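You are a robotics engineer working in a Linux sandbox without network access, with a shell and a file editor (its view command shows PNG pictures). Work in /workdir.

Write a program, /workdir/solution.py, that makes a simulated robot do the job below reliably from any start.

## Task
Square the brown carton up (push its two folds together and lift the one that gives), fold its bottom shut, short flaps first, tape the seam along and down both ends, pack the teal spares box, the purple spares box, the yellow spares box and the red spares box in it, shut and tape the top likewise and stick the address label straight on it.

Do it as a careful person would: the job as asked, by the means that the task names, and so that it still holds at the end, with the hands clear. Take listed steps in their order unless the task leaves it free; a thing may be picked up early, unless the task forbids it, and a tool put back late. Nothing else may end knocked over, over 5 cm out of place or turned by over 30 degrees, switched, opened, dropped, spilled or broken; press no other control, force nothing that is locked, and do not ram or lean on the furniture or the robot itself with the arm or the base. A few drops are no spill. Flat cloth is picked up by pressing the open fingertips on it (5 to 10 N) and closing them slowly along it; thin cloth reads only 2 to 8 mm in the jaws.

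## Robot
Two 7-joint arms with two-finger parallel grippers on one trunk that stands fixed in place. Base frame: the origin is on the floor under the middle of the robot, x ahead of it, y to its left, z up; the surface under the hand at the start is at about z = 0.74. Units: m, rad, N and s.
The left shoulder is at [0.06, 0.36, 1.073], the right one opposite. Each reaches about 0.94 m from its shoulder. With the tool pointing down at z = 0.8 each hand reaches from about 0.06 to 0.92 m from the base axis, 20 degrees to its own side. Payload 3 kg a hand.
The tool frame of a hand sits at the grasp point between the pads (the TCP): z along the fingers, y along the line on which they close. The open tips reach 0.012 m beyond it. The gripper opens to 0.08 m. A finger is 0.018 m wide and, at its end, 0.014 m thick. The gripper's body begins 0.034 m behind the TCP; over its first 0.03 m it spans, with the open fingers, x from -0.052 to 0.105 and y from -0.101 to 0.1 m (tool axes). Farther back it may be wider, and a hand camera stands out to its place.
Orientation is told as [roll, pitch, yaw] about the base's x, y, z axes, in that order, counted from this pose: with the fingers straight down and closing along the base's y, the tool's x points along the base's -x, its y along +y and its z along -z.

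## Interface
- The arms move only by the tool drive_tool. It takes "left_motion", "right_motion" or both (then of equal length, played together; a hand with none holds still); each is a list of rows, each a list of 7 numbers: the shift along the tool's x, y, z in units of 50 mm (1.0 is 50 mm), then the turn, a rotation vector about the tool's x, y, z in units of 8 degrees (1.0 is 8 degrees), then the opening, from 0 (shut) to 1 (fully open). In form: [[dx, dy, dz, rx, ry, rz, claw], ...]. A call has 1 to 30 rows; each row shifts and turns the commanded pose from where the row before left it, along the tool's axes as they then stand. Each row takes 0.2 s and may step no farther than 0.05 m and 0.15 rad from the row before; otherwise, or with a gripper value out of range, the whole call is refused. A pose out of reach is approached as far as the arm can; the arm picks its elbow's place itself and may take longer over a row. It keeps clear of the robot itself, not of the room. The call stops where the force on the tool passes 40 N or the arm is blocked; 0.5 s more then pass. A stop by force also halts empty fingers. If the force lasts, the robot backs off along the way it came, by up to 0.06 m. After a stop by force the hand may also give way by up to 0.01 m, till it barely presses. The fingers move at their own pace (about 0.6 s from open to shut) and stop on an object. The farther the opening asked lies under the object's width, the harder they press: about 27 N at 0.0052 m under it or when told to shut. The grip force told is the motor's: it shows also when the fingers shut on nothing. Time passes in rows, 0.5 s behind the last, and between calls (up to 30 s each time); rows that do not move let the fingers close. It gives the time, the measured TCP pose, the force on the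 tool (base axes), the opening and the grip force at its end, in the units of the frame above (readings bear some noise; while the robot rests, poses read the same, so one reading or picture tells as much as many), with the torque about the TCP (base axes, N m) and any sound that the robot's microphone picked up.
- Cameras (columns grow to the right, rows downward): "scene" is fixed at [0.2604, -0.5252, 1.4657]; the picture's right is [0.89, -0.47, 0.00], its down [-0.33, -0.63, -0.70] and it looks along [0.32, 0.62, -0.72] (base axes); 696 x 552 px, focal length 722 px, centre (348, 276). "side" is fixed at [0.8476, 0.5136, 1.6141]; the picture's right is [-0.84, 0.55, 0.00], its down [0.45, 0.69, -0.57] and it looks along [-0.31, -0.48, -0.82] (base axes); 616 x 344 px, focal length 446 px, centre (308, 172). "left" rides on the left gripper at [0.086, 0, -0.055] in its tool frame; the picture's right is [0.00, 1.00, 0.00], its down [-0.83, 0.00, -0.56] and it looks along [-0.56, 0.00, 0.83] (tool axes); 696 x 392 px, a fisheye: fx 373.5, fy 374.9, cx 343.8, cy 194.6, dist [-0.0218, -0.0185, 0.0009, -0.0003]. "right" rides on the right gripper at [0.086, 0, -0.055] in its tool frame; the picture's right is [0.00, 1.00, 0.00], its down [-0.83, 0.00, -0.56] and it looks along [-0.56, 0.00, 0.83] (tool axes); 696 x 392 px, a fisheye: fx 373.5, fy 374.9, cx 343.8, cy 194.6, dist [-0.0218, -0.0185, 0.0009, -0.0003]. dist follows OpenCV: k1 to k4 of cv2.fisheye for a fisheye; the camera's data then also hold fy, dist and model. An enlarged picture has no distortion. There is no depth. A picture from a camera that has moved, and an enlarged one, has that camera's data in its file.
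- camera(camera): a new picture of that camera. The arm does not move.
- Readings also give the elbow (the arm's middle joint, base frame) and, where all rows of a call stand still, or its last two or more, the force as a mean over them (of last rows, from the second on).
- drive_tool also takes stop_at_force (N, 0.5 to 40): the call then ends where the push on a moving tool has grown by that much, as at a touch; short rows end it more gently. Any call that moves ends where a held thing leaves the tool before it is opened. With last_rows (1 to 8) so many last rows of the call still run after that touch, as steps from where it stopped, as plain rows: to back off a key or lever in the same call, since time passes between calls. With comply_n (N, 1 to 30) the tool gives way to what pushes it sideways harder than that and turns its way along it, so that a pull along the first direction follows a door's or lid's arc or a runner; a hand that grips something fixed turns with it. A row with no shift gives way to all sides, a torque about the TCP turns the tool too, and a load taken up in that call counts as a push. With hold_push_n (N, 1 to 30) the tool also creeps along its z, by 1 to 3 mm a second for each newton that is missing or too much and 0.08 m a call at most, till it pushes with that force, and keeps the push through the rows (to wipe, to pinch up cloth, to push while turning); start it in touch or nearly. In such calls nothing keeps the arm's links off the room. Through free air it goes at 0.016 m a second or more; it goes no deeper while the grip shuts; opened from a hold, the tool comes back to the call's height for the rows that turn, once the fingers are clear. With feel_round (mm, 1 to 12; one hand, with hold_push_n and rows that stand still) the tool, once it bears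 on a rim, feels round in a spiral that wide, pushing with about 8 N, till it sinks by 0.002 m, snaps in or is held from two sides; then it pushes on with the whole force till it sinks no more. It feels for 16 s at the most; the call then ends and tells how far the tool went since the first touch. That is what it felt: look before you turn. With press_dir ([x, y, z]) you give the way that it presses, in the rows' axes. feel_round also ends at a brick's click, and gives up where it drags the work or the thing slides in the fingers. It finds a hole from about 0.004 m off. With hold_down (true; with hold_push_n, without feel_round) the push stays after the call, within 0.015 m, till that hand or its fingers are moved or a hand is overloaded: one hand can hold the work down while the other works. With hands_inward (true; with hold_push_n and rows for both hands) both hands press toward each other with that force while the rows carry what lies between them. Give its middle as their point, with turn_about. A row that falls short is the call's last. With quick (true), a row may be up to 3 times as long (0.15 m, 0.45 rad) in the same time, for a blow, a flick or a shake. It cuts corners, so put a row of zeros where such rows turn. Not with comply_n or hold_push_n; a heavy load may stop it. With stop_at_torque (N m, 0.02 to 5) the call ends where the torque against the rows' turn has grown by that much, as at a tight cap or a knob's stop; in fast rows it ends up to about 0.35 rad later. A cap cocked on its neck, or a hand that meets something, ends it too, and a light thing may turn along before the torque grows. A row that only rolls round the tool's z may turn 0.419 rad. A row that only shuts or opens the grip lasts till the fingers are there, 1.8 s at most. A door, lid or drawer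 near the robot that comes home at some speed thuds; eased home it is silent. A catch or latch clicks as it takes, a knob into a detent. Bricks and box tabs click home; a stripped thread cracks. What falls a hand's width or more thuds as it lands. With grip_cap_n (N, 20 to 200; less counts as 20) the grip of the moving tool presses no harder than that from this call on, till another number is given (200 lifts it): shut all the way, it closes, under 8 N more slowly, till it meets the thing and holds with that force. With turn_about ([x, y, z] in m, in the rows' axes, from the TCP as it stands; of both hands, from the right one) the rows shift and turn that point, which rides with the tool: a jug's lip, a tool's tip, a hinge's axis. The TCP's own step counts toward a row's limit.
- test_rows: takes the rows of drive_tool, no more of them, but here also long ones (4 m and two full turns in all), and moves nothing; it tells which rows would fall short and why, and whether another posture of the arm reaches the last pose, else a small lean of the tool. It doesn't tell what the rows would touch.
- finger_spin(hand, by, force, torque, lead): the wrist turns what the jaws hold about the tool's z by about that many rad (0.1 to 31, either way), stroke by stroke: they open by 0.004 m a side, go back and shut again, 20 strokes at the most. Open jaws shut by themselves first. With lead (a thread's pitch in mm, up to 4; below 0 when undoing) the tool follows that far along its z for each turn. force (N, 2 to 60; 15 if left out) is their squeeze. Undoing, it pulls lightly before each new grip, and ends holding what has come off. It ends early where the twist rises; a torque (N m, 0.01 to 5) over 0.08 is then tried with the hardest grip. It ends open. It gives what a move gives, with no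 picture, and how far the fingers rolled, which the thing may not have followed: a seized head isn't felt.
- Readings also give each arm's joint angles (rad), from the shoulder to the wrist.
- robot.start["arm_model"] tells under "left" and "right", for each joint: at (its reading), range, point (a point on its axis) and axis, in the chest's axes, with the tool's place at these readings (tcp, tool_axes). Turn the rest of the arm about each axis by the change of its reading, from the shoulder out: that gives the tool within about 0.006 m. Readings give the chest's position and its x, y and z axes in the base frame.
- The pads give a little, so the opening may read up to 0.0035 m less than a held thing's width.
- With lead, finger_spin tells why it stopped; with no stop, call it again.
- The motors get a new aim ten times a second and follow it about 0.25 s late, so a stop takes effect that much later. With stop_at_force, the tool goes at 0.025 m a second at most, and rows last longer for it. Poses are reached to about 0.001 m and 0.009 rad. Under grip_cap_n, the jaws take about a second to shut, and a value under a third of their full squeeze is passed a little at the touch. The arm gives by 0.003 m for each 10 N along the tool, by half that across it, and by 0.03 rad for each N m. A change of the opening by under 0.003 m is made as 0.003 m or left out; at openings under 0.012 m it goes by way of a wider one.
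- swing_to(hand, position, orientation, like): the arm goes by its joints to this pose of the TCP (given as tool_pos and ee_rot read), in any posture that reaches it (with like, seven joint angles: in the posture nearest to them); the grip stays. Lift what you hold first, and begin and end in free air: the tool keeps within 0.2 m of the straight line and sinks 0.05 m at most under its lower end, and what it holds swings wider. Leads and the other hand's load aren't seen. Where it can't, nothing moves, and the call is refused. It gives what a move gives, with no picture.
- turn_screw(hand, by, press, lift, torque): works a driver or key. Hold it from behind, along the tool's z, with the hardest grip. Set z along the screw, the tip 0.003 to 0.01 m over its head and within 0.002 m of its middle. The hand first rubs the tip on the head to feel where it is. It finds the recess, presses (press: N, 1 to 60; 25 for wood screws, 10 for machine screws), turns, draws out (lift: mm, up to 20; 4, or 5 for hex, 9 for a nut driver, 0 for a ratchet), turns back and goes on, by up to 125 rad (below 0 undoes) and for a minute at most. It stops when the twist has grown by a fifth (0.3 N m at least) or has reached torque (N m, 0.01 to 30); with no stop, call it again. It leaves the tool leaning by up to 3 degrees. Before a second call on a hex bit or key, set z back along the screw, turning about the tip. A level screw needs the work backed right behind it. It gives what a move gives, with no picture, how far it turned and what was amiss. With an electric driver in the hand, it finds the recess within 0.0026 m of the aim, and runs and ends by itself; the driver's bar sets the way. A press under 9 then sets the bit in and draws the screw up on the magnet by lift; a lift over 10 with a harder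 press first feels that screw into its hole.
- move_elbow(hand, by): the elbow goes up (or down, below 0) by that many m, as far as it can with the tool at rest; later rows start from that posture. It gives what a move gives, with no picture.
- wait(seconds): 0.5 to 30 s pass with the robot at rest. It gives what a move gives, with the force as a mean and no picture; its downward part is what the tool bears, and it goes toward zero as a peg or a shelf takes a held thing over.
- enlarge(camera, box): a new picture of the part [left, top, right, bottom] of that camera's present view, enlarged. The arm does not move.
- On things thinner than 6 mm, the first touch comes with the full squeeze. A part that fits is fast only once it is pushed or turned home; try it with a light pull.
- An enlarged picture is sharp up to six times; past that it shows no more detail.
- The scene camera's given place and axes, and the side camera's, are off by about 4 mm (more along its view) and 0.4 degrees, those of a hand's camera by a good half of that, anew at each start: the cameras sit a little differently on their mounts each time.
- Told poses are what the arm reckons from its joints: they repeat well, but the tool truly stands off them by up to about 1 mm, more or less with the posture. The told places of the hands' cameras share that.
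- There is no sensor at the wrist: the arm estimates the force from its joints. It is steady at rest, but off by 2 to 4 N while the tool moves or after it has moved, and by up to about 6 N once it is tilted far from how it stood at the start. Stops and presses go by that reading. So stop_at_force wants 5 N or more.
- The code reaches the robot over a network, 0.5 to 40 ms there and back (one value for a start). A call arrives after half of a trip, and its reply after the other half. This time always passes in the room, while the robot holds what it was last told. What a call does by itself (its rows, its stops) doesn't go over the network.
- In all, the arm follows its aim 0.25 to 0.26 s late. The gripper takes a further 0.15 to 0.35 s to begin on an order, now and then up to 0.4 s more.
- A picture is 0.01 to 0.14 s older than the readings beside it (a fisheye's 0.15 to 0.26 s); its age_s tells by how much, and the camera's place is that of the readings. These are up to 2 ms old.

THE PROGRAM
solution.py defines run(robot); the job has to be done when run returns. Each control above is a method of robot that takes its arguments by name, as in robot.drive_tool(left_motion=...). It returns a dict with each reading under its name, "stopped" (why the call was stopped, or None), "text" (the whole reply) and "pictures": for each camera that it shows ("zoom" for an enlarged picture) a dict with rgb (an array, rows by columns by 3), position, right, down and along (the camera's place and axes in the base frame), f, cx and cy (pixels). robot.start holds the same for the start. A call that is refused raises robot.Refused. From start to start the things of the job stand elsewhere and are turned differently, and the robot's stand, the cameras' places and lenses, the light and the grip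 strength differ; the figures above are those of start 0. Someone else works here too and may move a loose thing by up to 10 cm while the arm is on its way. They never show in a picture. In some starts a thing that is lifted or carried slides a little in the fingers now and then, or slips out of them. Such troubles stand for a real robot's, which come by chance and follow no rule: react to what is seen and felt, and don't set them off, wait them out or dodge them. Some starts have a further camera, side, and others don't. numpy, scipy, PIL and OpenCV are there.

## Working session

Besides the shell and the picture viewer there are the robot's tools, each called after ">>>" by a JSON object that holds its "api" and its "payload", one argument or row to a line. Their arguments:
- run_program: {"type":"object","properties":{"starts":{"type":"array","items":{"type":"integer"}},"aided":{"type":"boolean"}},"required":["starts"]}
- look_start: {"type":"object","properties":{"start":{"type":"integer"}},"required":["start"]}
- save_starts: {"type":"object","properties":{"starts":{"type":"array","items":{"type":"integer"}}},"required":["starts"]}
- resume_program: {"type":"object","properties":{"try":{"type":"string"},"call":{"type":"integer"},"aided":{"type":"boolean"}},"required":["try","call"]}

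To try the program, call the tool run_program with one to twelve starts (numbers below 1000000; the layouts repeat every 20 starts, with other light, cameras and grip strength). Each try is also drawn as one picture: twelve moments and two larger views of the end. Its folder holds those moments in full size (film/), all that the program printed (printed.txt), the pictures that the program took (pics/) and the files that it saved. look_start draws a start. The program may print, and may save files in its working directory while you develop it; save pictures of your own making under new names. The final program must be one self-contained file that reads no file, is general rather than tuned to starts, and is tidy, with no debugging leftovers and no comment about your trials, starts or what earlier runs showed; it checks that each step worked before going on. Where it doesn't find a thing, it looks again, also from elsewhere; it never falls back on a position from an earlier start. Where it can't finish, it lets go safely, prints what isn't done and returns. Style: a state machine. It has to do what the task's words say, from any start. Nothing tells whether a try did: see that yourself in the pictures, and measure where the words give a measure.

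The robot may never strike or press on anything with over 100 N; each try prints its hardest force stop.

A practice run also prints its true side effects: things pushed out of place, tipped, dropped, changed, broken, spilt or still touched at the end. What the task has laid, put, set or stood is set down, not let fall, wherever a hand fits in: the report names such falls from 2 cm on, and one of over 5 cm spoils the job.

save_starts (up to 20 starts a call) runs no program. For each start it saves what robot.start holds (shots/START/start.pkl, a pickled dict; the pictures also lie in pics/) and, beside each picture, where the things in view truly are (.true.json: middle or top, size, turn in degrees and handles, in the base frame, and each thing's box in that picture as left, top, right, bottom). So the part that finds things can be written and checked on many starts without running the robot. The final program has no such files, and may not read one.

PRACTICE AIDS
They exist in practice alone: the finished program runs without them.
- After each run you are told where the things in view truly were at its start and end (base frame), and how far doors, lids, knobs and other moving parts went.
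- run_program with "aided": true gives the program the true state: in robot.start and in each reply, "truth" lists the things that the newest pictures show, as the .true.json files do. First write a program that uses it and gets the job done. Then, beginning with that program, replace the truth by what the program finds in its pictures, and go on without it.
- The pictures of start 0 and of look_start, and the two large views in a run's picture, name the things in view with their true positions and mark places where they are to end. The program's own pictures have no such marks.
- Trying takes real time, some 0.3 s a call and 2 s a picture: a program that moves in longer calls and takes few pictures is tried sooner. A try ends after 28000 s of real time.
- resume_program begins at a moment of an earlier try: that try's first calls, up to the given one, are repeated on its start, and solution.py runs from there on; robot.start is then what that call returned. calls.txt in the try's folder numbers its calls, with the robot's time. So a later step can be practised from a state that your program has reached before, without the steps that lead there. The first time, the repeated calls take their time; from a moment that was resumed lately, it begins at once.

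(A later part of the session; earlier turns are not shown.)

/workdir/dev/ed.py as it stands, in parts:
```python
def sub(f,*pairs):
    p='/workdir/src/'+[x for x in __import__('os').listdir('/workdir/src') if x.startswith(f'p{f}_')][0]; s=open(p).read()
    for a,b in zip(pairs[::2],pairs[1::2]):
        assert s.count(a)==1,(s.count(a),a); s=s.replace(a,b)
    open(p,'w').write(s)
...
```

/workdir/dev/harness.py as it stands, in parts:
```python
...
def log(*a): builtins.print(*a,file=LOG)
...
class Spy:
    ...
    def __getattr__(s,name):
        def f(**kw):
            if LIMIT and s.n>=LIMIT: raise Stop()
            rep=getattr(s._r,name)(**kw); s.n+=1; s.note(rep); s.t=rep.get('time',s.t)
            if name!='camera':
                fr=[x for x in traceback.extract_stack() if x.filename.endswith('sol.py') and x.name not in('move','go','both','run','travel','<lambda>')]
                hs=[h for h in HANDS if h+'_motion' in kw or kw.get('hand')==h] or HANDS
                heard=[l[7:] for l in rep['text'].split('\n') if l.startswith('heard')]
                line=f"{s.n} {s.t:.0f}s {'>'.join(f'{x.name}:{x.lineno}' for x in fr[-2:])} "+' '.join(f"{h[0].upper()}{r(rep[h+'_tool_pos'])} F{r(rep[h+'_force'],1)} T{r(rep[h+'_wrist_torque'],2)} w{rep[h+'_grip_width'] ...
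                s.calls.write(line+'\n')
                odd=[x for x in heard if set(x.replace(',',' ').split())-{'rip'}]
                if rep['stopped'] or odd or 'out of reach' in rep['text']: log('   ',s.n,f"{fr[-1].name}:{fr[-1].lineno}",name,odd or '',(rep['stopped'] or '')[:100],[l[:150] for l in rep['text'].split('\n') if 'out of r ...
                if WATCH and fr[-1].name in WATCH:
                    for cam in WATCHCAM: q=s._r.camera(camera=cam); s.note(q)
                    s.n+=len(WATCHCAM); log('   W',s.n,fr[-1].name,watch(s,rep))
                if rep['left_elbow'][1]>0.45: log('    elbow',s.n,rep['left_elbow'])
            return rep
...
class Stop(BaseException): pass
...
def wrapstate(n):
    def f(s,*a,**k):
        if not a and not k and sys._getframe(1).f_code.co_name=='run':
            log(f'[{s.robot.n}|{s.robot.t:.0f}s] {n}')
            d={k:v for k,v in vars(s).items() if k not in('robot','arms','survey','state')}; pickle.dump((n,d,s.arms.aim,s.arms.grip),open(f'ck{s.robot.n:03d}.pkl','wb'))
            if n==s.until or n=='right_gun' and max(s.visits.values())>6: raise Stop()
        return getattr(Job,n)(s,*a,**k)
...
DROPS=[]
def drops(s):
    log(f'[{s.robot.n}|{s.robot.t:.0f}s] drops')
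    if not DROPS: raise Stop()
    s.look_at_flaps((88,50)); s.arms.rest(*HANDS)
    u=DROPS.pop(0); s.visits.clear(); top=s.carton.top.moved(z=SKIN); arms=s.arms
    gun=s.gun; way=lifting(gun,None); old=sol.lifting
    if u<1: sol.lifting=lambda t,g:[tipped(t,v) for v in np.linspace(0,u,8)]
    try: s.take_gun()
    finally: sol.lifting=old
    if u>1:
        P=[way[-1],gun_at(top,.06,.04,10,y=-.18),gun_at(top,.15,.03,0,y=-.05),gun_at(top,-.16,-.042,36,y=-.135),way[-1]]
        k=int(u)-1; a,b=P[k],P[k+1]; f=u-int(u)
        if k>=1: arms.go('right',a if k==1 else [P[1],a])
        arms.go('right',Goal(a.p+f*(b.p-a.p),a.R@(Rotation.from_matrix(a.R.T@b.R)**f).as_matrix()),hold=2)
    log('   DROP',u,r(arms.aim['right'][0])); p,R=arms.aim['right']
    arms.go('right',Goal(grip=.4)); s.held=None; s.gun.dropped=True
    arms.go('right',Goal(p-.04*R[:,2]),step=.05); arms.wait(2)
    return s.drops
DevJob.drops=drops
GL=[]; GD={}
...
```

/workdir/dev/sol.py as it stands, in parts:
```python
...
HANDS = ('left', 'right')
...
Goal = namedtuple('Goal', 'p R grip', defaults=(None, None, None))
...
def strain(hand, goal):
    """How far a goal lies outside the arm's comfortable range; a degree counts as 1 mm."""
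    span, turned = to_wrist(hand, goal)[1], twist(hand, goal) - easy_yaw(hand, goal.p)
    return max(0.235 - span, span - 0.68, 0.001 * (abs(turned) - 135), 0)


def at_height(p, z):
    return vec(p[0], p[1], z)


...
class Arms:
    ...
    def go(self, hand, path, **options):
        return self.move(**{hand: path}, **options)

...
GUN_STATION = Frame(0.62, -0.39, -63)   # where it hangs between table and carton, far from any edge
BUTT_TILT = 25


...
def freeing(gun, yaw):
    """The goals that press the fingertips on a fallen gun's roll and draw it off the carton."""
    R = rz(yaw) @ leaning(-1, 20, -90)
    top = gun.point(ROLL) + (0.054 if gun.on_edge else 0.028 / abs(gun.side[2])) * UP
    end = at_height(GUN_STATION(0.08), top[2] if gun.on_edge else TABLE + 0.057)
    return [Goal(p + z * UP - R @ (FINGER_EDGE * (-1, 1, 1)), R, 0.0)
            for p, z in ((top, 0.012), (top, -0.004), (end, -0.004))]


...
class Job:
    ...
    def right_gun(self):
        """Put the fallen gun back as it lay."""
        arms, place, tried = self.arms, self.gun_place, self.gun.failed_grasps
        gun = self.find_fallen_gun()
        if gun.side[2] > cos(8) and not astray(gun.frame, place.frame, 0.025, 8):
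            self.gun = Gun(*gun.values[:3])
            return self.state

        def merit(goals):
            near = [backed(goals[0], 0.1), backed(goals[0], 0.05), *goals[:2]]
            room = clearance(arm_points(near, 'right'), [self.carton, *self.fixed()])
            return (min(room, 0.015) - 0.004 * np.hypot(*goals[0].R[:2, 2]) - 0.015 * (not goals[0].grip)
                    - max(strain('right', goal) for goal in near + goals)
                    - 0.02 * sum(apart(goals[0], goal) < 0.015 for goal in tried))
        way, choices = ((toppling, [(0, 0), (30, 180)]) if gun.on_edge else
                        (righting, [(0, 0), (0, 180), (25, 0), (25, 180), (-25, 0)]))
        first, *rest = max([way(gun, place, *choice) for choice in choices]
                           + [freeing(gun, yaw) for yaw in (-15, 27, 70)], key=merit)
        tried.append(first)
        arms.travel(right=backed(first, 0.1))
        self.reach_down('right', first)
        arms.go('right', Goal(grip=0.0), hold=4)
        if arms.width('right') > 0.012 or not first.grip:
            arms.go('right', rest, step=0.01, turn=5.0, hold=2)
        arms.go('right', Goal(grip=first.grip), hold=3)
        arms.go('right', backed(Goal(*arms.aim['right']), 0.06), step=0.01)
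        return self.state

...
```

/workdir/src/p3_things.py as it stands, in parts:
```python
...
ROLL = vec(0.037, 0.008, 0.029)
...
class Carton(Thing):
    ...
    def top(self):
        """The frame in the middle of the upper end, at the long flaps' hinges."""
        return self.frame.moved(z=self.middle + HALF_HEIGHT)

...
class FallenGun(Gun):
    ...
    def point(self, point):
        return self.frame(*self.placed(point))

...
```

```bash
cd /workdir; python3 - <<'E'
p='dev/harness.py'; s=open(p).read()
s=s.replace("""                hs=[h for h in HANDS if h+'_motion'""","""                fr=fr or traceback.extract_stack()[-3:-1]
                hs=[h for h in HANDS if h+'_motion'""")
s=s.replace("""    arms.go('right',Goal(grip=.4)); s.held=None; s.gun.dropped=True
""","""    s.held=None; s.gun.dropped=True
    try: arms.go('right',Goal(grip=.4))
    except Trouble as t: log('   (drop)',t)
""")
s=s.replace("""if n==s.until or n=='right_gun' and max(s.visits.values())>6: raise Stop()""","""if n==s.until or DROPS and n=='right_gun' and max(s.visits.values())>6: raise Stop()""")
open(p,'w').write(s)
E
dev/D 1.5,1.99,2.5,.9,1.2,.7,3.5,4.5; cat src/p3_things.py | sed -n 120,321p
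```

```text
        super().__init__()
        self.colour, self.size = colour, vec(*size)

    @property
    def blocks(self):
        x, y, z = self.size
        return [(-x / 2, x / 2, -y / 2, y / 2, z)]

    def stances(self):
        """The box lying on each of its faces."""
        x, y, z = BOX_SIZES[self.colour]
        return [Box(self.colour, size) for size in ((x, y, z), (x, z, y), (y, z, x))]

    def at(self, x, y, yaw):
        moved = Box(self.colour, self.size)
        moved.values[:] = moved.prior[:] = x, y, yaw
        return moved

    def parts(self):
        *sides, height = self.blocks[0]
        return [(self.colour, prism(rectangle(*sides), 0, height))]

    def marks(self):
        x, y, z = self.size
        return [(self.colour, rim(x / 2 - 0.005, y / 2 - 0.003, z - 0.004))]


class Label(Thing):
    """The label on its feeder; x points from its free end into the feeder."""

    yaws = np.arange(-180, 180, 6)
    blocks = [(-0.04, 0.086, -0.06, 0.06, FEEDER_HEIGHT),
              (-0.057, 0.0, -0.038, 0.038, FEEDER_HEIGHT)]

    def parts(self):
        x, y = LABEL_LENGTH / 2, LABEL_WIDTH / 2
        return [('white', level(rectangle(-x, x, -y, y), FEEDER_HEIGHT)[None])]

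    def marks(self):
        around = [(x, y) for x in (-0.01, 0.02, 0.05, 0.075) for y in (-0.048, 0.048)]
        around += [(0.072, y) for y in (-0.025, 0, 0.025)]
        return [('white', rim(0.051, 0.033, FEEDER_HEIGHT)),
                ('dark', level(np.array(around), FEEDER_HEIGHT))]


class Gun(Thing):
    """The tape gun on its side; x points from its handle to its roller."""

    yaws = np.arange(-180, 180, 5)
    blocks = [(-0.153, -0.02, -0.028, -0.006, 0.046), (-0.017, 0.091, -0.022, 0.038, 0.058),
              (0.007, 0.067, -0.046, 0.062, 0.058), (0.09, 0.154, -0.063, 0.0, 0.058)]

    def parts(self):
        y = HANDLE[1]
        return [('orange', prism(circle(ROLL, 0.054), 0.007, 0.0555)),
                ('red', level(circle(ROLL, 0.038), 0.0555)[None]),
                ('red', prism(rectangle(-0.1515, -0.022, y - 0.01, y + 0.01), 0.013, 0.045))]

    def marks(self):
        handle = np.c_[np.linspace(-0.145, -0.035, 8), np.full(8, HANDLE[1])]
        return [('orange', level(circle(ROLL, 0.046, 10), 0.055)),
                ('red', level(circle(ROLL, 0.028, 6), 0.055)), ('red', level(handle, 0.04))]


class FallenGun(Gun):
    """The gun after a fall. Its further values are its pitch (nose down) and its roll."""

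    stances = [(0, 0), (0, 180), (-21, -90), (-7, 90), *product((25, 50), (0, 180, 90, -90))]
    hull = np.concatenate([level(circle(ROLL, 0.054), z) for z in (0.0, 0.056)]
                          + [lattice([0.152], (-0.06, -0.04), (0.0, 0.058)),
                             lattice([-0.1515], (-0.027, -0.007), (0.013, 0.045))])

    def __init__(self, pitch, roll):
        self.shape = [(pitch, 12.0), (roll, 12.0)]
        super().__init__()

    @property
    def pitch(self):
        return self.values[3]

    @property
    def side(self):
        """The way that the side faces which is uppermost when it lies right."""
        return self.frame.R @ ry(self.pitch) @ rx(self.values[4]) @ UP

    def placed(self, points):
        attitude = ry(self.pitch) @ rx(self.values[4])
        return points @ attitude.T - (self.hull @ attitude[2]).min() * UP

    @property
    def on_edge(self):
        return abs(wrap(self.values[4], 180)) > 55

    def point(self, point):
        return self.frame(*self.placed(point))

    def parts(self):
        roll, core, handle = super().parts()
        if self.side[2] < -0.3:
            core = 'red', core[1] - 0.0485 * UP
        return [(colour, self.placed(faces)) for colour, faces in (roll, core, handle)]

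    def marks(self):
        return [(colour, self.placed(level(points[:, :2], ROLL[2])))
                for colour, points in super().marks()]

    def likeness(self, views):
        handle = self.frame.to_base(self.marks()[-1][1])
        return self.support * np.nan_to_num(share(views, 'red', handle)).mean()


class Leaflet(Thing):
    """The leaflet that leans back behind the work; its foot lies along y."""

    yaws = np.arange(-30, 31, 3)
    blocks = [(0.51 * (z - 0.033), 0.25, -0.21, 0.21, z) for z in np.linspace(0.033, 0.265, 8)]

    @staticmethod
    def on_sheet(points):
        return np.c_[points[:, 0] * sin(27), points[:, 1], points[:, 0] * cos(27)]

    def parts(self):
        return [('white', self.on_sheet(rectangle(0, 0.297, -0.21, 0.21))[None])]

    def marks(self):
        along = np.linspace(-0.2, 0.2, 11)
        sides = np.array([(0.035, -1), (0.035, 1), (0.07, -1), (0.07, 1)])
        return [('white', self.on_sheet(np.r_[np.c_[0 * along + 0.008, along], sides * (1, 0.203)])),
                ('dim', self.on_sheet(np.r_[np.c_[0 * along - 0.012, along], sides * (1, 0.222)]))]


class Wall(Thing):
    """The wall to the left of the table, with a margin."""

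    blocks = [(-1.0, 2.0, -0.028, 1.0, 1.0)]

    def measure(self, views):
        """Its foot is where the views grow lighter most steeply."""
        along, across = np.arange(0.42, 0.6, 0.01), np.arange(0.48, 0.8, 0.004)
        points = lattice(along, across, [TABLE]).reshape(len(across), -1, 3)
        light = sum(np.median(sample(view.light, view.project(points)), axis=1) for view in views)
        self.values[1] = across[2 + np.argmax(light[4:] - light[:-4])]


def tape_shows(views, top):
    """True if tape covers the seam from both sides, all along and down both ends."""
    wall, across = HALF_LENGTH + SKIN, top.R[:, 1]
    stations = [(top(x), UP) for x in np.linspace(-0.1, 0.1, 9)]
    stations += [(top(s * wall, 0, -down), s * top.R[:, 0])
                 for s in (1, -1) for down in (0.015, 0.024, 0.033)]

    def contrast(view, point, s):
        bands = point + s * np.linspace((0.004, 0.036), (0.013, 0.055), 5)[..., None] * across
        tape, board = np.median(sample(view.saturation, view.project(bands)), axis=0)
        return abs(tape - board)

    def faces(view, point, normal):
        sight = view.picture['position'] - point
        return sight @ normal > 0.25 * np.linalg.norm(sight)

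    return all(any(contrast(view, point, s) > 0.07 for view in views if faces(view, point, normal))
               for point, normal in stations for s in (1, -1))


def area_inside(view, carton, box):
    """How much of a box's colour a view from above shows in the open carton."""
    points = lattice(np.arange(-0.1, 0.101, 0.004), np.arange(-0.072, 0.073, 0.004), [0.06])
    return np.nansum(share([view], box.colour, carton.frame.to_base(points))) * 0.004 ** 2


class Held(Thing):
    """A thing in a hand.

    Its values tell how it has slid along the tool's axes, turned about the
    tool's y, and sprung about its z.
    """

    def __init__(self, thing, hand, grasp, width):
        super().__init__()
        self.values, self.prior = np.zeros((2, 5))
        self.spread = vec(0.005, 0.001, 0.005, 10, 3)
        self.thing, self.hand, self.grasp, self.width = thing, hand, grasp, width
        self.pose = grasp[:2]
        self.shapes = [(colour, (thing.frame.to_base(faces) - grasp.p) @ grasp.R)
                       for colour, faces in thing.parts()]

    @property
    def frame(self):
        return self

    def to_base(self, points):
        in_tool = points @ (ry(self.values[3]) @ rz(self.values[4])).T + self.values[:3]
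        return in_tool @ self.pose[1].T + self.pose[0]

    def parts(self):
        return self.shapes

    def corrected(self, goal):
        """The goal that holds the thing as goal would, had it not slid."""
        x, _, z, turn, _ = self.values
        R = goal.R @ ry(-turn)
        return Goal(goal.p - R @ vec(x, 0, z), R, 0.0)
```

>>> {"api": "resume_program", "payload": {
  "try": "096_start51",
  "call": 104,
  "aided": true
}}

```text
start 51: the program ran to its end; ended at 1541 s after 499 calls; force stops 1, the hardest at 40 N; side effects: none; picture: runs/104_start51/film.png
truly, at the start (base frame, m): brown carton middle [0.564, 0.011, 0.742], turned -89.0 degrees; teal spares box middle [0.421, 0.177, 0.76], turned 23.0 degrees; brown carton inside top [0.519, 0.01, 0.823], turned -89.0 degrees; purple spares box middle [0.588, 0.235, 0.761], turned -69.0 degrees; yellow spares box middle [0.425, 0.283, 0.756], turned -21.0 degrees; red spares box middle [0.471, 0.38, 0.752], turned 71.0 degrees; address label middle [0.708, 0.23, 0.815], turned -71.0 degrees; brown carton back wall middle [0.566, -0.149, 0.751], turned to 178.0 degrees (shut 90.0, open 0.0); brown carton back bottom flap middle [0.474, -0.15, 0.751], turned to 0.0 degrees (shut 90.0, open 0.0); brown carton right bottom flap middle [0.478, -0.18, 0.745], turned to -0.0 degrees (shut 90.0, open 0.0); brown carton right wall middle [0.566, -0.179, 0.745], turned to 2.0 degrees (shut 90.0, open 0.0); brown carton back top flap middle [0.657, -0.148, 0.751], turned to 0.0 degrees (shut 90.0, open 0.0); brown carton front bottom flap middle [0.473, 0.01, 0.742], turned to 0.0 degrees (shut 90.0, open 0.0); brown carton right top flap middle [0.653, -0.178, 0.745], turned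 to -0.0 degrees (shut 90.0, open 0.0); brown carton left bottom flap middle [0.476, 0.04, 0.748], turned to 0.0 degrees (shut 90.0, open 0.0); brown carton left wall middle [0.564, 0.041, 0.748], turned to 2.0 degrees (shut 90.0, open 0.0)
truly, at the end (base frame, m): brown carton middle [0.483, -0.013, 0.871], turned -151.0 degrees; teal spares box middle [0.421, 0.177, 0.76], turned 23.0 degrees; brown carton inside top [0.522, -0.084, 0.916], turned -151.0 degrees; purple spares box middle [0.588, 0.235, 0.761], turned -69.0 degrees; yellow spares box middle [0.425, 0.283, 0.756], turned -21.0 degrees; red spares box middle [0.471, 0.38, 0.752], turned 71.0 degrees; address label middle [0.708, 0.23, 0.815], turned -71.0 degrees; brown carton back bottom flap middle [0.543, -0.13, 0.947], turned to 52.0 degrees (shut 90.0, open 0.0); brown carton right bottom flap middle [0.458, -0.12, 0.919], turned to 88.4 degrees (shut 90.0, open 0.0); brown carton back wall middle [0.558, -0.158, 0.871], turned to 91.5 degrees (shut 90.0, open 0.0); brown carton right wall middle [0.422, -0.139, 0.871], turned to 88.5 degrees (shut 90.0, open 0.0); brown carton front bottom flap middle [0.498, -0.04, 0.948], turned to 49.9 degrees (shut 90.0, open 0.0); brown carton left bottom flap middle [0.583, -0.05, 0.913], turned to 96.9 degrees (shut 90.0, open 0.0); brown carton back top flap middle [0.558, -0.158, 0.78], turned to 0.1 degrees (shut 90.0, open 0.0); brown carton left wall middle [0.618, -0.031, 0.871], turned to 88.5 degrees (shut 90.0, open 0.0); red tape gun middle [0.624, -0.424, 0.769], turned 12.0 degrees
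truly, parts that move: brown carton back wall turns from 90 (shut) to 0 (open) degrees: 178 at the start, 91.2 to 178 on the way, 91.5 at the end; brown carton back bottom flap turns from 90 (shut) to 0 (open) degrees: 0 at the start, 0 to 52.2 on the way, 52 at the end; brown carton right bottom flap turns from 90 (shut) to 0 (open) degrees: -0 at the start, -0 to 88.4 on the way, 88.4 at the end; brown carton right wall turns from 90 (shut) to 0 (open) degrees: 2 at the start, 2 to 88.8 on the way, 88.5 at the end; brown carton back top flap turns from 90 (shut) to 0 (open) degrees: 0 at the start, 0 to 1.3 on the way, 0.1 at the end; brown carton front bottom flap turns from 90 (shut) to 0 (open) degrees: 0 at the start, 0 to 50.1 on the way, 49.9 at the end; brown carton right top flap turns from 90 (shut) to 0 (open) degrees: -0 at the start, -0 to -0 on the way, 0 at the end; brown carton left bottom flap turns from 90 (shut) to 0 (open) degrees: 0 at the start, 0 to 96.9 on the way, 96.9 at the end
right_gun: stopped in row 3 (right hand): the force on the tool passed its limit at 40 N (the readings are from after the stop); the commanded pose is now the measured one
```

```bash
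cd /workdir; dev/L | cut -c1-190 | grep -v -E ' near | held |^from| find |^!!'
```

```text
== /workdir/runs/104_start51
[104|280s] drops
   DROP 1.5 [0.644 -0.308 1.037]
    122 move:214 drive_tool ['thud']  
[126|325s] right_gun
      TRUE [[0.574, -0.239, 0.769], -158.0, 0, [[0.654, -0.188, 0.769]]]
      FALLEN [0.574 -0.24 0.769] [-158.0 -0.0 -0.0] [0.653 -0.188 0.769] s0.82 [(0.82, -157, 0, 0), (0.82, -157, 0, 0), (0.82, -157, 0, 0)]
      PLAN grip 0.0 [0.539 -0.273 0.817] z [0.1 0.3 -0.9] x [-0.2 -0.9 -0.3]
[148|382s] right_gun
      TRUE [[0.684, -0.436, 0.769], -156.0, 0, [[0.762, -0.382, 0.769]]]
      FALLEN [0.684 -0.437 0.769] [-155.0 -0.0 0.0] [0.761 -0.382 0.769] s0.82 [(0.82, -155, 0, 0), (0.81, -155, 0, 0), (0.42, -146, -1, 87)]
      PLAN grip 0.0 [0.65 -0.471 0.817] z [0.1 0.3 -0.9] x [-0.2 -0.9 -0.3]
    165 right_gun:1735 drive_tool  stopped in row 3 (right hand): the force on the tool passed its limit at 40 N (the readings are from 
[171|436s] right_gun
      TRUE [[0.684, -0.436, 0.769], -156.0, 0, [[0.762, -0.382, 0.769]]]
      FALLEN [0.684 -0.436 0.769] [-155.0 -0.0 0.0] [0.761 -0.382 0.769] s0.82 [(0.82, -155, 0, 0), (0.82, -155, 0, 0), (0.63, -154, 2, -2)]
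      PLAN grip 0.0 [0.659 -0.47 0.817] z [-0.2 0.3 -0.9] x [0.4 -0.8 -0.3]
[193|491s] right_gun
      TRUE [[0.684, -0.433, 0.769], -156.0, 0, [[0.763, -0.38, 0.769]]]
      FALLEN [0.684 -0.434 0.769] [-156.0 0.0 -0.0] [0.762 -0.38 0.769] s0.81 [(0.81, -155, 0, 0), (0.81, -155, 0, 0), (0.8, -155, 0, 0)]
      PLAN grip 0.0 [0.665 -0.461 0.817] z [-0.3 0.1 -0.9] x [0.9 -0.3 -0.3]
[215|546s] right_gun
      TRUE [[0.686, -0.431, 0.769], -157.0, 0, [[0.765, -0.378, 0.769]]]
      FALLEN [0.686 -0.431 0.769] [-156.0 -0.0 0.0] [0.764 -0.378 0.769] s0.82 [(0.82, -156, 0, 0), (0.82, -156, 0, 0), (0.64, -155, 1, -1)]
      PLAN grip 0.7 [0.803 -0.361 0.769] z [0.0 0.0 -1.0] x [-0.9 -0.4 0.0]
[241|630s] right_gun
      TRUE [[0.624, -0.423, 0.769], 11.0, 0, [[0.536, -0.459, 0.769]]]
      FALLEN [0.622 -0.423 0.77] [12.0 0.0 -0.0] [0.535 -0.459 0.77] s0.87 [(0.87, 11, 0, 0), (0.87, 11, 0, 0), (0.53, 14, -2, 69)]
[256|664s] drops
   DROP 1.99 [0.668 -0.227 1.134]
    274 move:214 drive_tool ['thud']  
[277|710s] right_gun
      TRUE [[0.788, -0.072, 0.794], -57.0, 119, [[0.744, 0.011, 0.777]]]
      FALLEN [0.787 -0.072 0.794] [-57.0 -19.0 -125.0] [0.745 0.01 0.777] s0.57 [(0.45, -56, -18, -124), (0.45, -56, -18, -125), (0.41, -53, -13, 229)]
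      PLAN grip 0.0 [0.801 -0.118 0.871] z [0.1 0.3 -0.9] x [-0.2 -0.9 -0.3]
[300|768s] right_gun
      TRUE [[0.76, -0.074, 0.767], -102.0, 176, [[0.796, 0.014, 0.761]]]
      FALLEN [0.762 -0.074 0.77] [-101.0 -5.0 182.0] [0.796 0.013 0.762] s0.48 [(0.4, -101, -5, 182), (0.23, -117, -4, 10), (0.22, -116, -15, -95)]
      PLAN grip 0.0 [0.753 -0.12 0.821] z [-0.2 0.3 -0.9] x [0.4 -0.8 -0.3]
[323|830s] right_gun
      TRUE [[0.675, -0.426, 0.767], -103.0, 176, [[0.713, -0.338, 0.761]]]
      FALLEN [0.675 -0.425 0.77] [-103.0 -5.0 178.0] [0.712 -0.339 0.761] s0.52 [(0.49, -102, -4, 178), (0.3, -112, -4, 91), (0.28, -106, -20, -110)]
      PLAN grip 0.7 [0.722 -0.297 0.758] z [0.0 0.0 -1.0] x [-0.2 -1.0 0.0]
[348|905s] right_gun
      TRUE [[0.623, -0.423, 0.769], 11.0, 0, [[0.535, -0.459, 0.769]]]
      FALLEN [0.622 -0.423 0.769] [12.0 0.0 -0.0] [0.534 -0.458 0.77] s0.87 [(0.87, 11, 0, 0), (0.87, 11, 0, 0), (0.66, 9, 4, -3)]
[363|942s] drops
   DROP 2.5 [0.692 -0.141 1.129]
[385|988s] right_gun
      TRUE [[0.801, -0.298, 0.767], 152.0, 176, [[0.875, -0.357, 0.761]]]
      FALLEN [0.801 -0.298 0.769] [152.0 -4.0 177.0] [0.875 -0.357 0.761] s0.43 [(0.33, 151, -4, 177), (0.29, 141, -3, 87), (0.22, 136, -4, 1)]
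      PLAN grip 0.0 [0.769 -0.285 0.82] z [0.1 0.3 -0.9] x [-0.2 -0.9 -0.3]
[407|1046s] right_gun
      TRUE [[0.687, -0.487, 0.767], 153.0, 176, [[0.763, -0.545, 0.761]]]
      FALLEN [0.687 -0.487 0.772] [153.0 -6.0 181.0] [0.761 -0.544 0.762] s0.42 [(0.34, 153, -5, 180), (0.21, 136, -4, 2), (0.17, 137, -5, 94)]
      PLAN grip 0.7 [0.8 -0.564 0.758] z [0.0 0.0 -1.0] x [-0.9 0.5 0.0]
[432|1120s] right_gun
      TRUE [[0.623, -0.423, 0.769], 11.0, 0, [[0.535, -0.458, 0.769]]]
      FALLEN [0.621 -0.422 0.77] [12.0 0.0 -0.0] [0.534 -0.458 0.77] s0.87 [(0.87, 12, 0, 0), (0.87, 12, 0, 0), (0.56, 8, 5, -4)]
[447|1157s] drops
   DROP 0.9 [0.618 -0.395 0.941]
[468|1201s] right_gun
      TRUE [[0.641, -0.415, 0.789], -145.0, 90, [[0.718, -0.36, 0.772]]]
      FALLEN [0.639 -0.413 0.789] [-145.0 -21.0 -93.0] [0.716 -0.361 0.772] s0.65 [(0.65, -145, -20, -92), (0.65, -145, -20, -92), (0.54, -139, -5, 100)]
      PLAN grip 0.0 [0.605 -0.446 0.869] z [0.1 0.3 -0.9] x [-0.2 -0.9 -0.3]
[490|1254s] right_gun
      TRUE [[0.689, -0.396, 0.789], -139.0, 90, [[0.76, -0.334, 0.772]]]
      FALLEN [0.688 -0.395 0.789] [-139.0 -20.0 -89.0] [0.758 -0.334 0.772] s0.59 [(0.59, -139, -20, -89), (0.59, -139, -20, -89), (0.51, -132, -5, 102)]
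      PLAN grip 0.0 [0.656 -0.432 0.868] z [0.1 0.3 -0.9] x [-0.2 -0.9 -0.3]
[512|1307s] right_gun
      TRUE [[0.687, -0.391, 0.789], -138.0, 90, [[0.756, -0.328, 0.772]]]
      FALLEN [0.685 -0.39 0.789] [-138.0 -21.0 -92.0] [0.755 -0.329 0.772] s0.68 [(0.68, -138, -20, -91), (0.67, -138, -20, -91), (0.52, -131, -5, 101)]
      PLAN grip 0.0 [0.662 -0.426 0.869] z [-0.2 0.3 -0.9] x [0.4 -0.8 -0.3]
[534|1362s] right_gun
      TRUE [[0.69, -0.37, 0.789], -139.0, 90, [[0.761, -0.309, 0.772]]]
      FALLEN [0.688 -0.369 0.789] [-140.0 -21.0 -92.0] [0.76 -0.31 0.772] s0.66 [(0.66, -140, -20, -91), (0.66, -140, -20, -91), (0.52, -133, -4, 99)]
      PLAN grip 0.0 [0.656 -0.405 0.869] z [0.1 0.3 -0.9] x [-0.2 -0.9 -0.3]
[556|1415s] right_gun
      TRUE [[0.726, -0.479, 0.767], -147.0, 176, [[0.814, -0.443, 0.761]]]
      FALLEN [0.725 -0.479 0.768] [-148.0 -4.0 178.0] [0.813 -0.443 0.762] s0.57 [(0.5, -147, -3, 177), (0.49, -147, -5, 178), (0.26, -164, -4, 3)]
      PLAN grip 0.0 [0.687 -0.504 0.819] z [0.1 0.3 -0.9] x [-0.2 -0.9 -0.3]
[578|1469s] right_gun
      TRUE [[0.697, -0.45, 0.767], -147.0, 176, [[0.785, -0.414, 0.761]]]
      FALLEN [0.696 -0.45 0.771] [-147.0 -6.0 179.0] [0.783 -0.415 0.762] s0.56 [(0.49, -147, -5, 179), (0.49, -147, -5, 179), (0.25, -159, -6, 91)]
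      PLAN grip 0.7 [0.819 -0.392 0.758] z [0.0 0.0 -1.0] x [-0.8 -0.5 0.0]
[603|1541s] right_gun
END done 1 {('right_gun', 0, 4): 7} 1541s
```

```bash
cd /workdir/dev; cat ed.py; cat > e.py <<'E'
from ed import *
sub(1,"0.001 * (abs(turned) - 135)","0.001 * (abs(turned) - 150)")
sub(5,"""        first, *rest = max([way(gun, place, *choice) for choice in choices]
                           + [freeing(gun, yaw) for yaw in (-15, 27, 70)], key=merit)
""","""        ways = [way(gun, place, *choice) for choice in choices]
        if np.linalg.norm((gun.point(ROLL) - FREE_SPOT)[:2]) > 0.09:
            ways += [freeing(gun, yaw) for yaw in (-15, 27, 70)]
        first, *rest = max(ways, key=merit)
""")
sub(4,"    end = at_height(GUN_STATION(0.08), top[2]","    end = at_height(FREE_SPOT, top[2]",
"BUTT_TILT = 25\n","FREE_SPOT = GUN_STATION(0.08)           # where a hand has room round a fallen gun\nBUTT_TILT = 25\n")
E
python3 e.py; cd ..; dev/D .9,1.2,.7,3.5,4.5,1.5,2.9; sed -n 1,120p src/p3_things.py
```

```text
def sub(f,*pairs):
    p='/workdir/src/'+[x for x in __import__('os').listdir('/workdir/src') if x.startswith(f'p{f}_')][0]; s=open(p).read()
    for a,b in zip(pairs[::2],pairs[1::2]):
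        assert s.count(a)==1,(s.count(a),a); s=s.replace(a,b)
    open(p,'w').write(s)
def between(f,a,b,new):
    p='/workdir/src/'+[x for x in __import__('os').listdir('/workdir/src') if x.startswith(f'p{f}_')][0]; s=open(p).read()
    assert s.count(a)==1,(s.count(a),a); i=s.index(a); j=s.index(b,i+1) if b else len(s); open(p,'w').write(s[:i]+new+s[j:])
# -------------------------------------------------------------------- things

HALF_LENGTH, HALF_WIDTH = 0.112, 0.082  # to the middle of the carton's boards
HALF_HEIGHT = 0.051                     # to the hinges of the long flaps
SHORT_DROP = 0.004                      # the short flaps are hinged this much lower
FLAP = 0.08
SKIN = 0.00175                          # half the thickness of the board
BOX_SIZES = {'teal': (0.075, 0.05, 0.04), 'purple': (0.07, 0.046, 0.042),
             'yellow': (0.048, 0.048, 0.032), 'red': (0.065, 0.04, 0.025)}
LABEL_LENGTH, LABEL_WIDTH = 0.114, 0.076
FEEDER_HEIGHT = 0.075
HANDLE = vec(-0.028, -0.017, 0.029)     # these five in the frame of the lying gun
ROLL = vec(0.037, 0.008, 0.029)
ROLLER = vec(0.141, -0.050, 0.029)
NOSE = vec(0.1535, -0.05, 0.0)
BUTT = vec(-0.136, -0.017, 0.029)
ROLLER_RADIUS = 0.0125


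def lattice(x, y, z):
    return np.stack(np.meshgrid(x, y, z), -1).reshape(-1, 3)


def rim(x, y, z, count=3):
    """Points along the sides of a level rectangle with half sizes x and y."""
    corners = rectangle(-x, x, -y, y)
    steps = np.arange(count)[:, None, None] / count
    return level((corners + steps * (np.roll(corners, 1, 0) - corners)).reshape(-1, 2), z)


class FlatCarton(Thing):
    """The carton as it comes; its folds lie at y = +-0.19."""

    yaws = np.arange(-60, 61, 3)
    blocks = [(-0.132, 0.132, -0.192, 0.192, 0.013)]
    middle = 0.0

    def parts(self):
        panels = [(0.0505, -0.192, 0.192, 0.008), (0.1313, -0.187, 0.027, 0.0135),
                  (0.13, 0.033, 0.187, 0.007), (0.1313, -0.027, 0.187, 0.005)]
        return [('brown', np.array([level(rectangle(-x, x, y0, y1), z)
                                    for x, y0, y1, z in panels]))]

    def marks(self):
        return [('brown', rim(0.122, 0.182, 0.01, 8))]


class Carton(Thing):
    """The squared carton, standing or lying with its working end towards the robot.

    Its further values are its skew and how far the four flaps of that end
    (two short, two long) are folded in. The other end is shut or stands open.
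    """

    yaws = np.arange(-90, 90, 3)

    def __init__(self, frame, lying, shut, short=0.0, long=0.0, loose=10.0):
        self.lying, self.shut = lying, shut
        self.shape = [(0.0, 4.0)] + [(angle, loose) for angle in (short, short, long, long)]
        super().__init__(*frame.origin[:2], frame.yaw)
        self.below = HALF_HEIGHT + (SKIN if shut else FLAP)
        self.middle = HALF_LENGTH + SKIN if lying else self.below
        above = HALF_HEIGHT + SKIN + FLAP * cos(min(short, long))
        x, y = HALF_LENGTH + SKIN, HALF_WIDTH + SKIN - FLAP * sin(min(long, 0))
        self.blocks = [(-above, self.below, -y, y, 2 * x) if lying
                       else (-x, x, -y, y, self.below + above)]

    @property
    def skew(self):
        return self.values[3]

    @property
    def flaps(self):
        return self.values[4:]

    @property
    def top(self):
        """The frame in the middle of the upper end, at the long flaps' hinges."""
        return self.frame.moved(z=self.middle + HALF_HEIGHT)

    def placed(self, points):
        if self.lying:
            points = points @ ry(-90).T
            points[..., 1] += (points[..., 2] + self.middle) * np.tan(np.radians(self.skew))
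        else:
            points = points + points[..., 1:2] * vec(np.tan(np.radians(self.skew)), 0, 0)
        return points + self.middle * UP

    def parts(self):
        faces = []
        for k, out in enumerate((vec(1, 0, 0), vec(-1, 0, 0), vec(0, 1, 0), vec(0, -1, 0))):
            away, half = (HALF_LENGTH, HALF_WIDTH) if k < 2 else (HALF_WIDTH, HALF_LENGTH)
            hinge, along = HALF_HEIGHT - SHORT_DROP * (k < 2), np.cross(UP, out)
            outer, wide, narrow = out * (away + SKIN), along * (half + SKIN), along * (half - 0.004)
            strips = [(outer - hinge * UP, 2 * hinge * UP, wide),
                      (outer + hinge * UP,
                       FLAP * (UP * cos(self.flaps[k]) - out * sin(self.flaps[k])), narrow)]
            if not self.shut:
                strips.append((outer - hinge * UP, -FLAP * UP, narrow))
            faces += [[a - w, a + w, a + run + w, a + run - w] for a, run, w in strips]
        if self.shut:
            faces.append(level(rectangle(-HALF_LENGTH, HALF_LENGTH, -HALF_WIDTH, HALF_WIDTH),
                               -HALF_HEIGHT))
        return [('brown', self.placed(np.array(faces)))]

    def marks(self):
        x, y = HALF_LENGTH - 0.004, HALF_WIDTH - 0.004
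        heights = [0.006 - self.below, 0.0, HALF_HEIGHT - 0.006]
        if abs(self.flaps).max() < 20:
            heights.append(HALF_HEIGHT + FLAP - 0.015)
        return [('brown', self.placed(np.concatenate([rim(x, y, z, 2) for z in heights])))]


class Box(Thing):
    """A spares box; its size is along x, y and z."""

    yaws = np.arange(-90, 90, 10)

    def __init__(self, colour, size):
        super().__init__()
```

>>> {"api": "resume_program", "payload": {
  "try": "096_start51",
  "call": 104,
  "aided": true
}}

```text
start 51: the program ran to its end; ended at 1690 s after 566 calls; force stops 3, the hardest at 40 N; side effects: spares right is still touched; picture: runs/105_start51/film.png
truly, at the start (base frame, m): brown carton middle [0.564, 0.011, 0.742], turned -89.0 degrees; teal spares box middle [0.421, 0.177, 0.76], turned 23.0 degrees; brown carton inside top [0.519, 0.01, 0.823], turned -89.0 degrees; purple spares box middle [0.588, 0.235, 0.761], turned -69.0 degrees; yellow spares box middle [0.425, 0.283, 0.756], turned -21.0 degrees; red spares box middle [0.471, 0.38, 0.752], turned 71.0 degrees; address label middle [0.708, 0.23, 0.815], turned -71.0 degrees; brown carton back wall middle [0.566, -0.149, 0.751], turned to 178.0 degrees (shut 90.0, open 0.0); brown carton back bottom flap middle [0.474, -0.15, 0.751], turned to 0.0 degrees (shut 90.0, open 0.0); brown carton right bottom flap middle [0.478, -0.18, 0.745], turned to -0.0 degrees (shut 90.0, open 0.0); brown carton right wall middle [0.566, -0.179, 0.745], turned to 2.0 degrees (shut 90.0, open 0.0); brown carton back top flap middle [0.657, -0.148, 0.751], turned to 0.0 degrees (shut 90.0, open 0.0); brown carton front bottom flap middle [0.473, 0.01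, 0.742], turned to 0.0 degrees (shut 90.0, open 0.0); brown carton right top flap middle [0.653, -0.178, 0.745], turned to -0.0 degrees (shut 90.0, open 0.0); brown carton left bottom flap middle [0.476, 0.04, 0.748], turned to 0.0 degrees (shut 90.0, open 0.0); brown carton left wall middle [0.564, 0.041, 0.748], turned to 2.0 degrees (shut 90.0, open 0.0)
truly, at the end (base frame, m): brown carton middle [0.239, -0.009, 0.821], turned -179.0 degrees; teal spares box middle [0.421, 0.177, 0.76], turned 23.0 degrees; brown carton inside top [0.209, -0.091, 0.854], turned -179.0 degrees; purple spares box middle [0.588, 0.235, 0.761], turned -69.0 degrees; yellow spares box middle [0.425, 0.283, 0.756], turned -21.0 degrees; red spares box middle [0.471, 0.38, 0.752], turned 71.0 degrees; address label middle [0.708, 0.23, 0.815], turned -71.0 degrees; red tape gun middle [0.625, -0.425, 0.769], turned 11.0 degrees; brown carton left wall middle [0.321, -0.09, 0.898], turned to 89.6 degrees (shut 90.0, open 0.0); brown carton left top flap middle [0.381, -0.09, 0.834], turned to 0.0 degrees (shut 90.0, open 0.0); label feeder middle [0.733, 0.239, 0.777], turned -71.0 degrees; brown carton left bottom flap middle [0.262, -0.09, 0.901], turned to 95.4 degrees (shut 90.0, open 0.0); brown carton back wall middle [0.24, -0.173, 0.821], turned to 90.4 degrees (shut 90.0, open 0.0); brown carton back top flap middle [0.302, -0.172, 0.755], turned to 0.8 degrees (shut 90.0, open 0.0); brown carton back bottom flap middle [0.187, -0.141, 0.876], turned to 51.2 degrees (shut 90.0, open 0.0)
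truly, parts that move: brown carton back wall turns from 90 (shut) to 0 (open) degrees: 178 at the start, 90.4 to 178 on the way, 90.4 at the end; brown carton back bottom flap turns from 90 (shut) to 0 (open) degrees: 0 at the start, 0 to 52.2 on the way, 51.2 at the end; brown carton right bottom flap turns from 90 (shut) to 0 (open) degrees: -0 at the start, -0 to 88.4 on the way, 88.4 at the end; brown carton right wall turns from 90 (shut) to 0 (open) degrees: 2 at the start, 2 to 88.8 on the way, 88.5 at the end; brown carton back top flap turns from 90 (shut) to 0 (open) degrees: 0 at the start, 0 to 1.3 on the way, 0.8 at the end; brown carton front bottom flap turns from 90 (shut) to 0 (open) degrees: 0 at the start, 0 to 50.1 on the way, 49.8 at the end; brown carton right top flap turns from 90 (shut) to 0 (open) degrees: -0 at the start, -0 to -0 on the way, 0 at the end; brown carton left bottom flap turns from 90 (shut) to 0 (open) degrees: 0 at the start, 0 to 96.9 on the way, 95.4 at the end
right_gun: stopped in row 5 (right hand): the force on the tool passed its limit at 40 N (the readings are from after the stop); the commanded pose is now the measured one
right_gun: stopped in row 6 (right hand): the force on the tool passed its limit at 40 N (the readings are from after the stop); the commanded pose is now the measured one
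right_gun: stopped in row 3 (right hand): the force on the tool passed its limit at 40 N (the readings are from after the stop); the commanded pose is now the measured one
drops: stopped in row 3 (right hand): the held thing left the tool; the commanded pose is now the measured one
drops: a pose was out of reach
```

```bash
cd /workdir; dev/L | cut -c1-150 | grep -v -E ' near | held |^from| find |^!!|FALLEN|right_gun$'
```

```text
== /workdir/runs/105_start51
[104|280s] drops
   DROP 0.9 [0.618 -0.395 0.941]
      TRUE [[0.601, -0.327, 0.769], -156.0, 0, [[0.679, -0.273, 0.769]]]
      PLAN grip 0.0 [0.568 -0.363 0.817] z [0.1 0.3 -0.9] x [-0.2 -0.9 -0.3]
    142 right_gun:1738 drive_tool  stopped in row 5 (right hand): the force on the tool passed its limit at 40 N (the readings are from 
      TRUE [[0.605, -0.327, 0.769], -156.0, 0, [[0.683, -0.273, 0.769]]]
      PLAN grip 0.0 [0.58 -0.362 0.817] z [-0.2 0.3 -0.9] x [0.4 -0.8 -0.3]
    165 right_gun:1738 drive_tool  stopped in row 6 (right hand): the force on the tool passed its limit at 40 N (the readings are from 
      TRUE [[0.611, -0.328, 0.769], -155.0, 0, [[0.688, -0.273, 0.769]]]
      PLAN grip 0.0 [0.592 -0.357 0.817] z [-0.3 0.1 -0.9] x [0.9 -0.3 -0.3]
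    188 right_gun:1738 drive_tool  stopped in row 3 (right hand): the force on the tool passed its limit at 40 N (the readings are from 
      TRUE [[0.611, -0.328, 0.769], -155.0, 0, [[0.688, -0.273, 0.769]]]
      PLAN grip 0.7 [0.726 -0.255 0.769] z [0.0 0.0 -1.0] x [-0.9 -0.4 0.0]
      TRUE [[0.623, -0.424, 0.769], 11.0, 0, [[0.535, -0.459, 0.769]]]
[235|611s] drops
   DROP 1.2 [0.63 -0.357 0.978]
      TRUE [[0.663, -0.459, 0.767], -159.0, 176, [[0.757, -0.442, 0.761]]]
      PLAN grip 0.7 [0.795 -0.427 0.758] z [0.0 0.0 -1.0] x [-0.9 -0.4 0.0]
      TRUE [[0.624, -0.424, 0.769], 11.0, 0, [[0.536, -0.459, 0.769]]]
[302|771s] drops
   DROP 0.7 [0.615 -0.406 0.926]
      TRUE [[0.537, -0.416, 0.789], -12.0, 90, [[0.445, -0.396, 0.772]]]
      PLAN grip 1.0 [0.571 -0.433 0.837] z [0.0 0.0 -1.0] x [-1.0 0.2 0.0]
      TRUE [[0.612, -0.427, 0.769], -7.0, 0, [[0.517, -0.433, 0.769]]]
      PLAN grip 0.7 [0.474 -0.428 0.77] z [0.0 0.0 -1.0] x [-1.0 0.1 0.0]
      TRUE [[0.625, -0.423, 0.769], 11.0, 0, [[0.537, -0.459, 0.769]]]
[385|978s] drops
   DROP 3.5 [0.551 -0.188 1.08]
    404 move:214 drive_tool ['thud']  
      TRUE [[0.716, 0.003, 0.769], -123.0, 0, [[0.753, 0.09, 0.769]]]
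      PLAN grip 0.0 [0.709 -0.044 0.818] z [-0.2 0.3 -0.9] x [0.4 -0.8 -0.3]
      TRUE [[0.665, -0.418, 0.769], -123.0, 0, [[0.702, -0.33, 0.769]]]
      PLAN grip 0.7 [0.725 -0.294 0.768] z [0.0 0.0 -1.0] x [-0.5 -0.8 0.0]
      TRUE [[0.625, -0.422, 0.769], 12.0, 0, [[0.537, -0.458, 0.769]]]
[471|1203s] drops
    488 move:214 drive_tool   ["right hand out of reach, approached as far as the arm can: row 14 (row 14: the arm would meet the robot's body; short 
[500|1267s] drops
   DROP 1.5 [0.553 -0.356 1.037]
    518 move:214 drive_tool ['thud']  
      TRUE [[0.561, -0.323, 0.789], -161.0, 90, [[0.649, -0.293, 0.772]]]
      PLAN grip 1.0 [0.541 -0.328 0.827] z [-0.5 -0.2 -0.9] x [-0.8 -0.3 0.5]
      TRUE [[0.631, -0.411, 0.769], -11.0, 0, [[0.536, -0.41, 0.769]]]
      PLAN grip 0.7 [0.493 -0.402 0.77] z [0.0 0.0 -1.0] x [-1.0 0.2 0.0]
      TRUE [[0.626, -0.423, 0.769], 12.0, 0, [[0.538, -0.459, 0.769]]]
[586|1480s] drops
   DROP 2.9 [0.589 -0.199 1.124]
    605 move:214 drive_tool ['thud']  
      TRUE [[0.783, -0.269, 0.767], -85.0, 176, [[0.792, -0.174, 0.761]]]
      PLAN grip 0.0 [0.775 -0.319 0.823] z [0.1 0.3 -0.9] x [-0.2 -0.9 -0.3]
      TRUE [[0.667, -0.419, 0.767], -87.0, 176, [[0.679, -0.325, 0.761]]]
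      PLAN grip 0.7 [0.677 -0.283 0.758] z [0.0 0.0 -1.0] x [0.0 -1.0 0.0]
      TRUE [[0.625, -0.425, 0.769], 11.0, 0, [[0.537, -0.46, 0.769]]]
[670|1690s] drops
END done 1 {('right_gun', 0, 4): 3} 1690s
```

```bash
cd /workdir/dev; cat > e.py <<'E'
from ed import *
sub(4,"""    return [Goal(p + z * UP - R @ (FINGER_EDGE * (-1, 1, 1)), R, 0.0)
            for p, z in ((top, 0.012), (top, -0.004), (end, -0.004))]""","""    return [Goal(p + z * UP - R @ FINGER_EDGE, R, 0.0)
            for p, z in ((top, 0.01), (top, -0.006), (end, -0.006))]""")
E
python3 e.py; cd ..; dev/S; cat dev/B
```

```text
#!/bin/bash
# brief log of the last N runs: troubles, misses, odd finds
cd /workdir; for d in $(ls -d runs/* | tail -${1:-1}); do echo "== $d $(grep -c . $d/trace.txt)"; awk '/^\[/{st=$0;next} /MISS (Carton\/So|Flat)/&&st~/stand_up/{next} /!!|END|MISS|MOVED|stopped|reach|elbow|Trace|Error|\[.[a-r]|\[.[t-z]|SLID|TWIST|LABEL/{ if(st!=last){printf "%s\n",st;last=st}; print substr($0,1,170)}' $d/log.txt | head -${2:-25}; done
```

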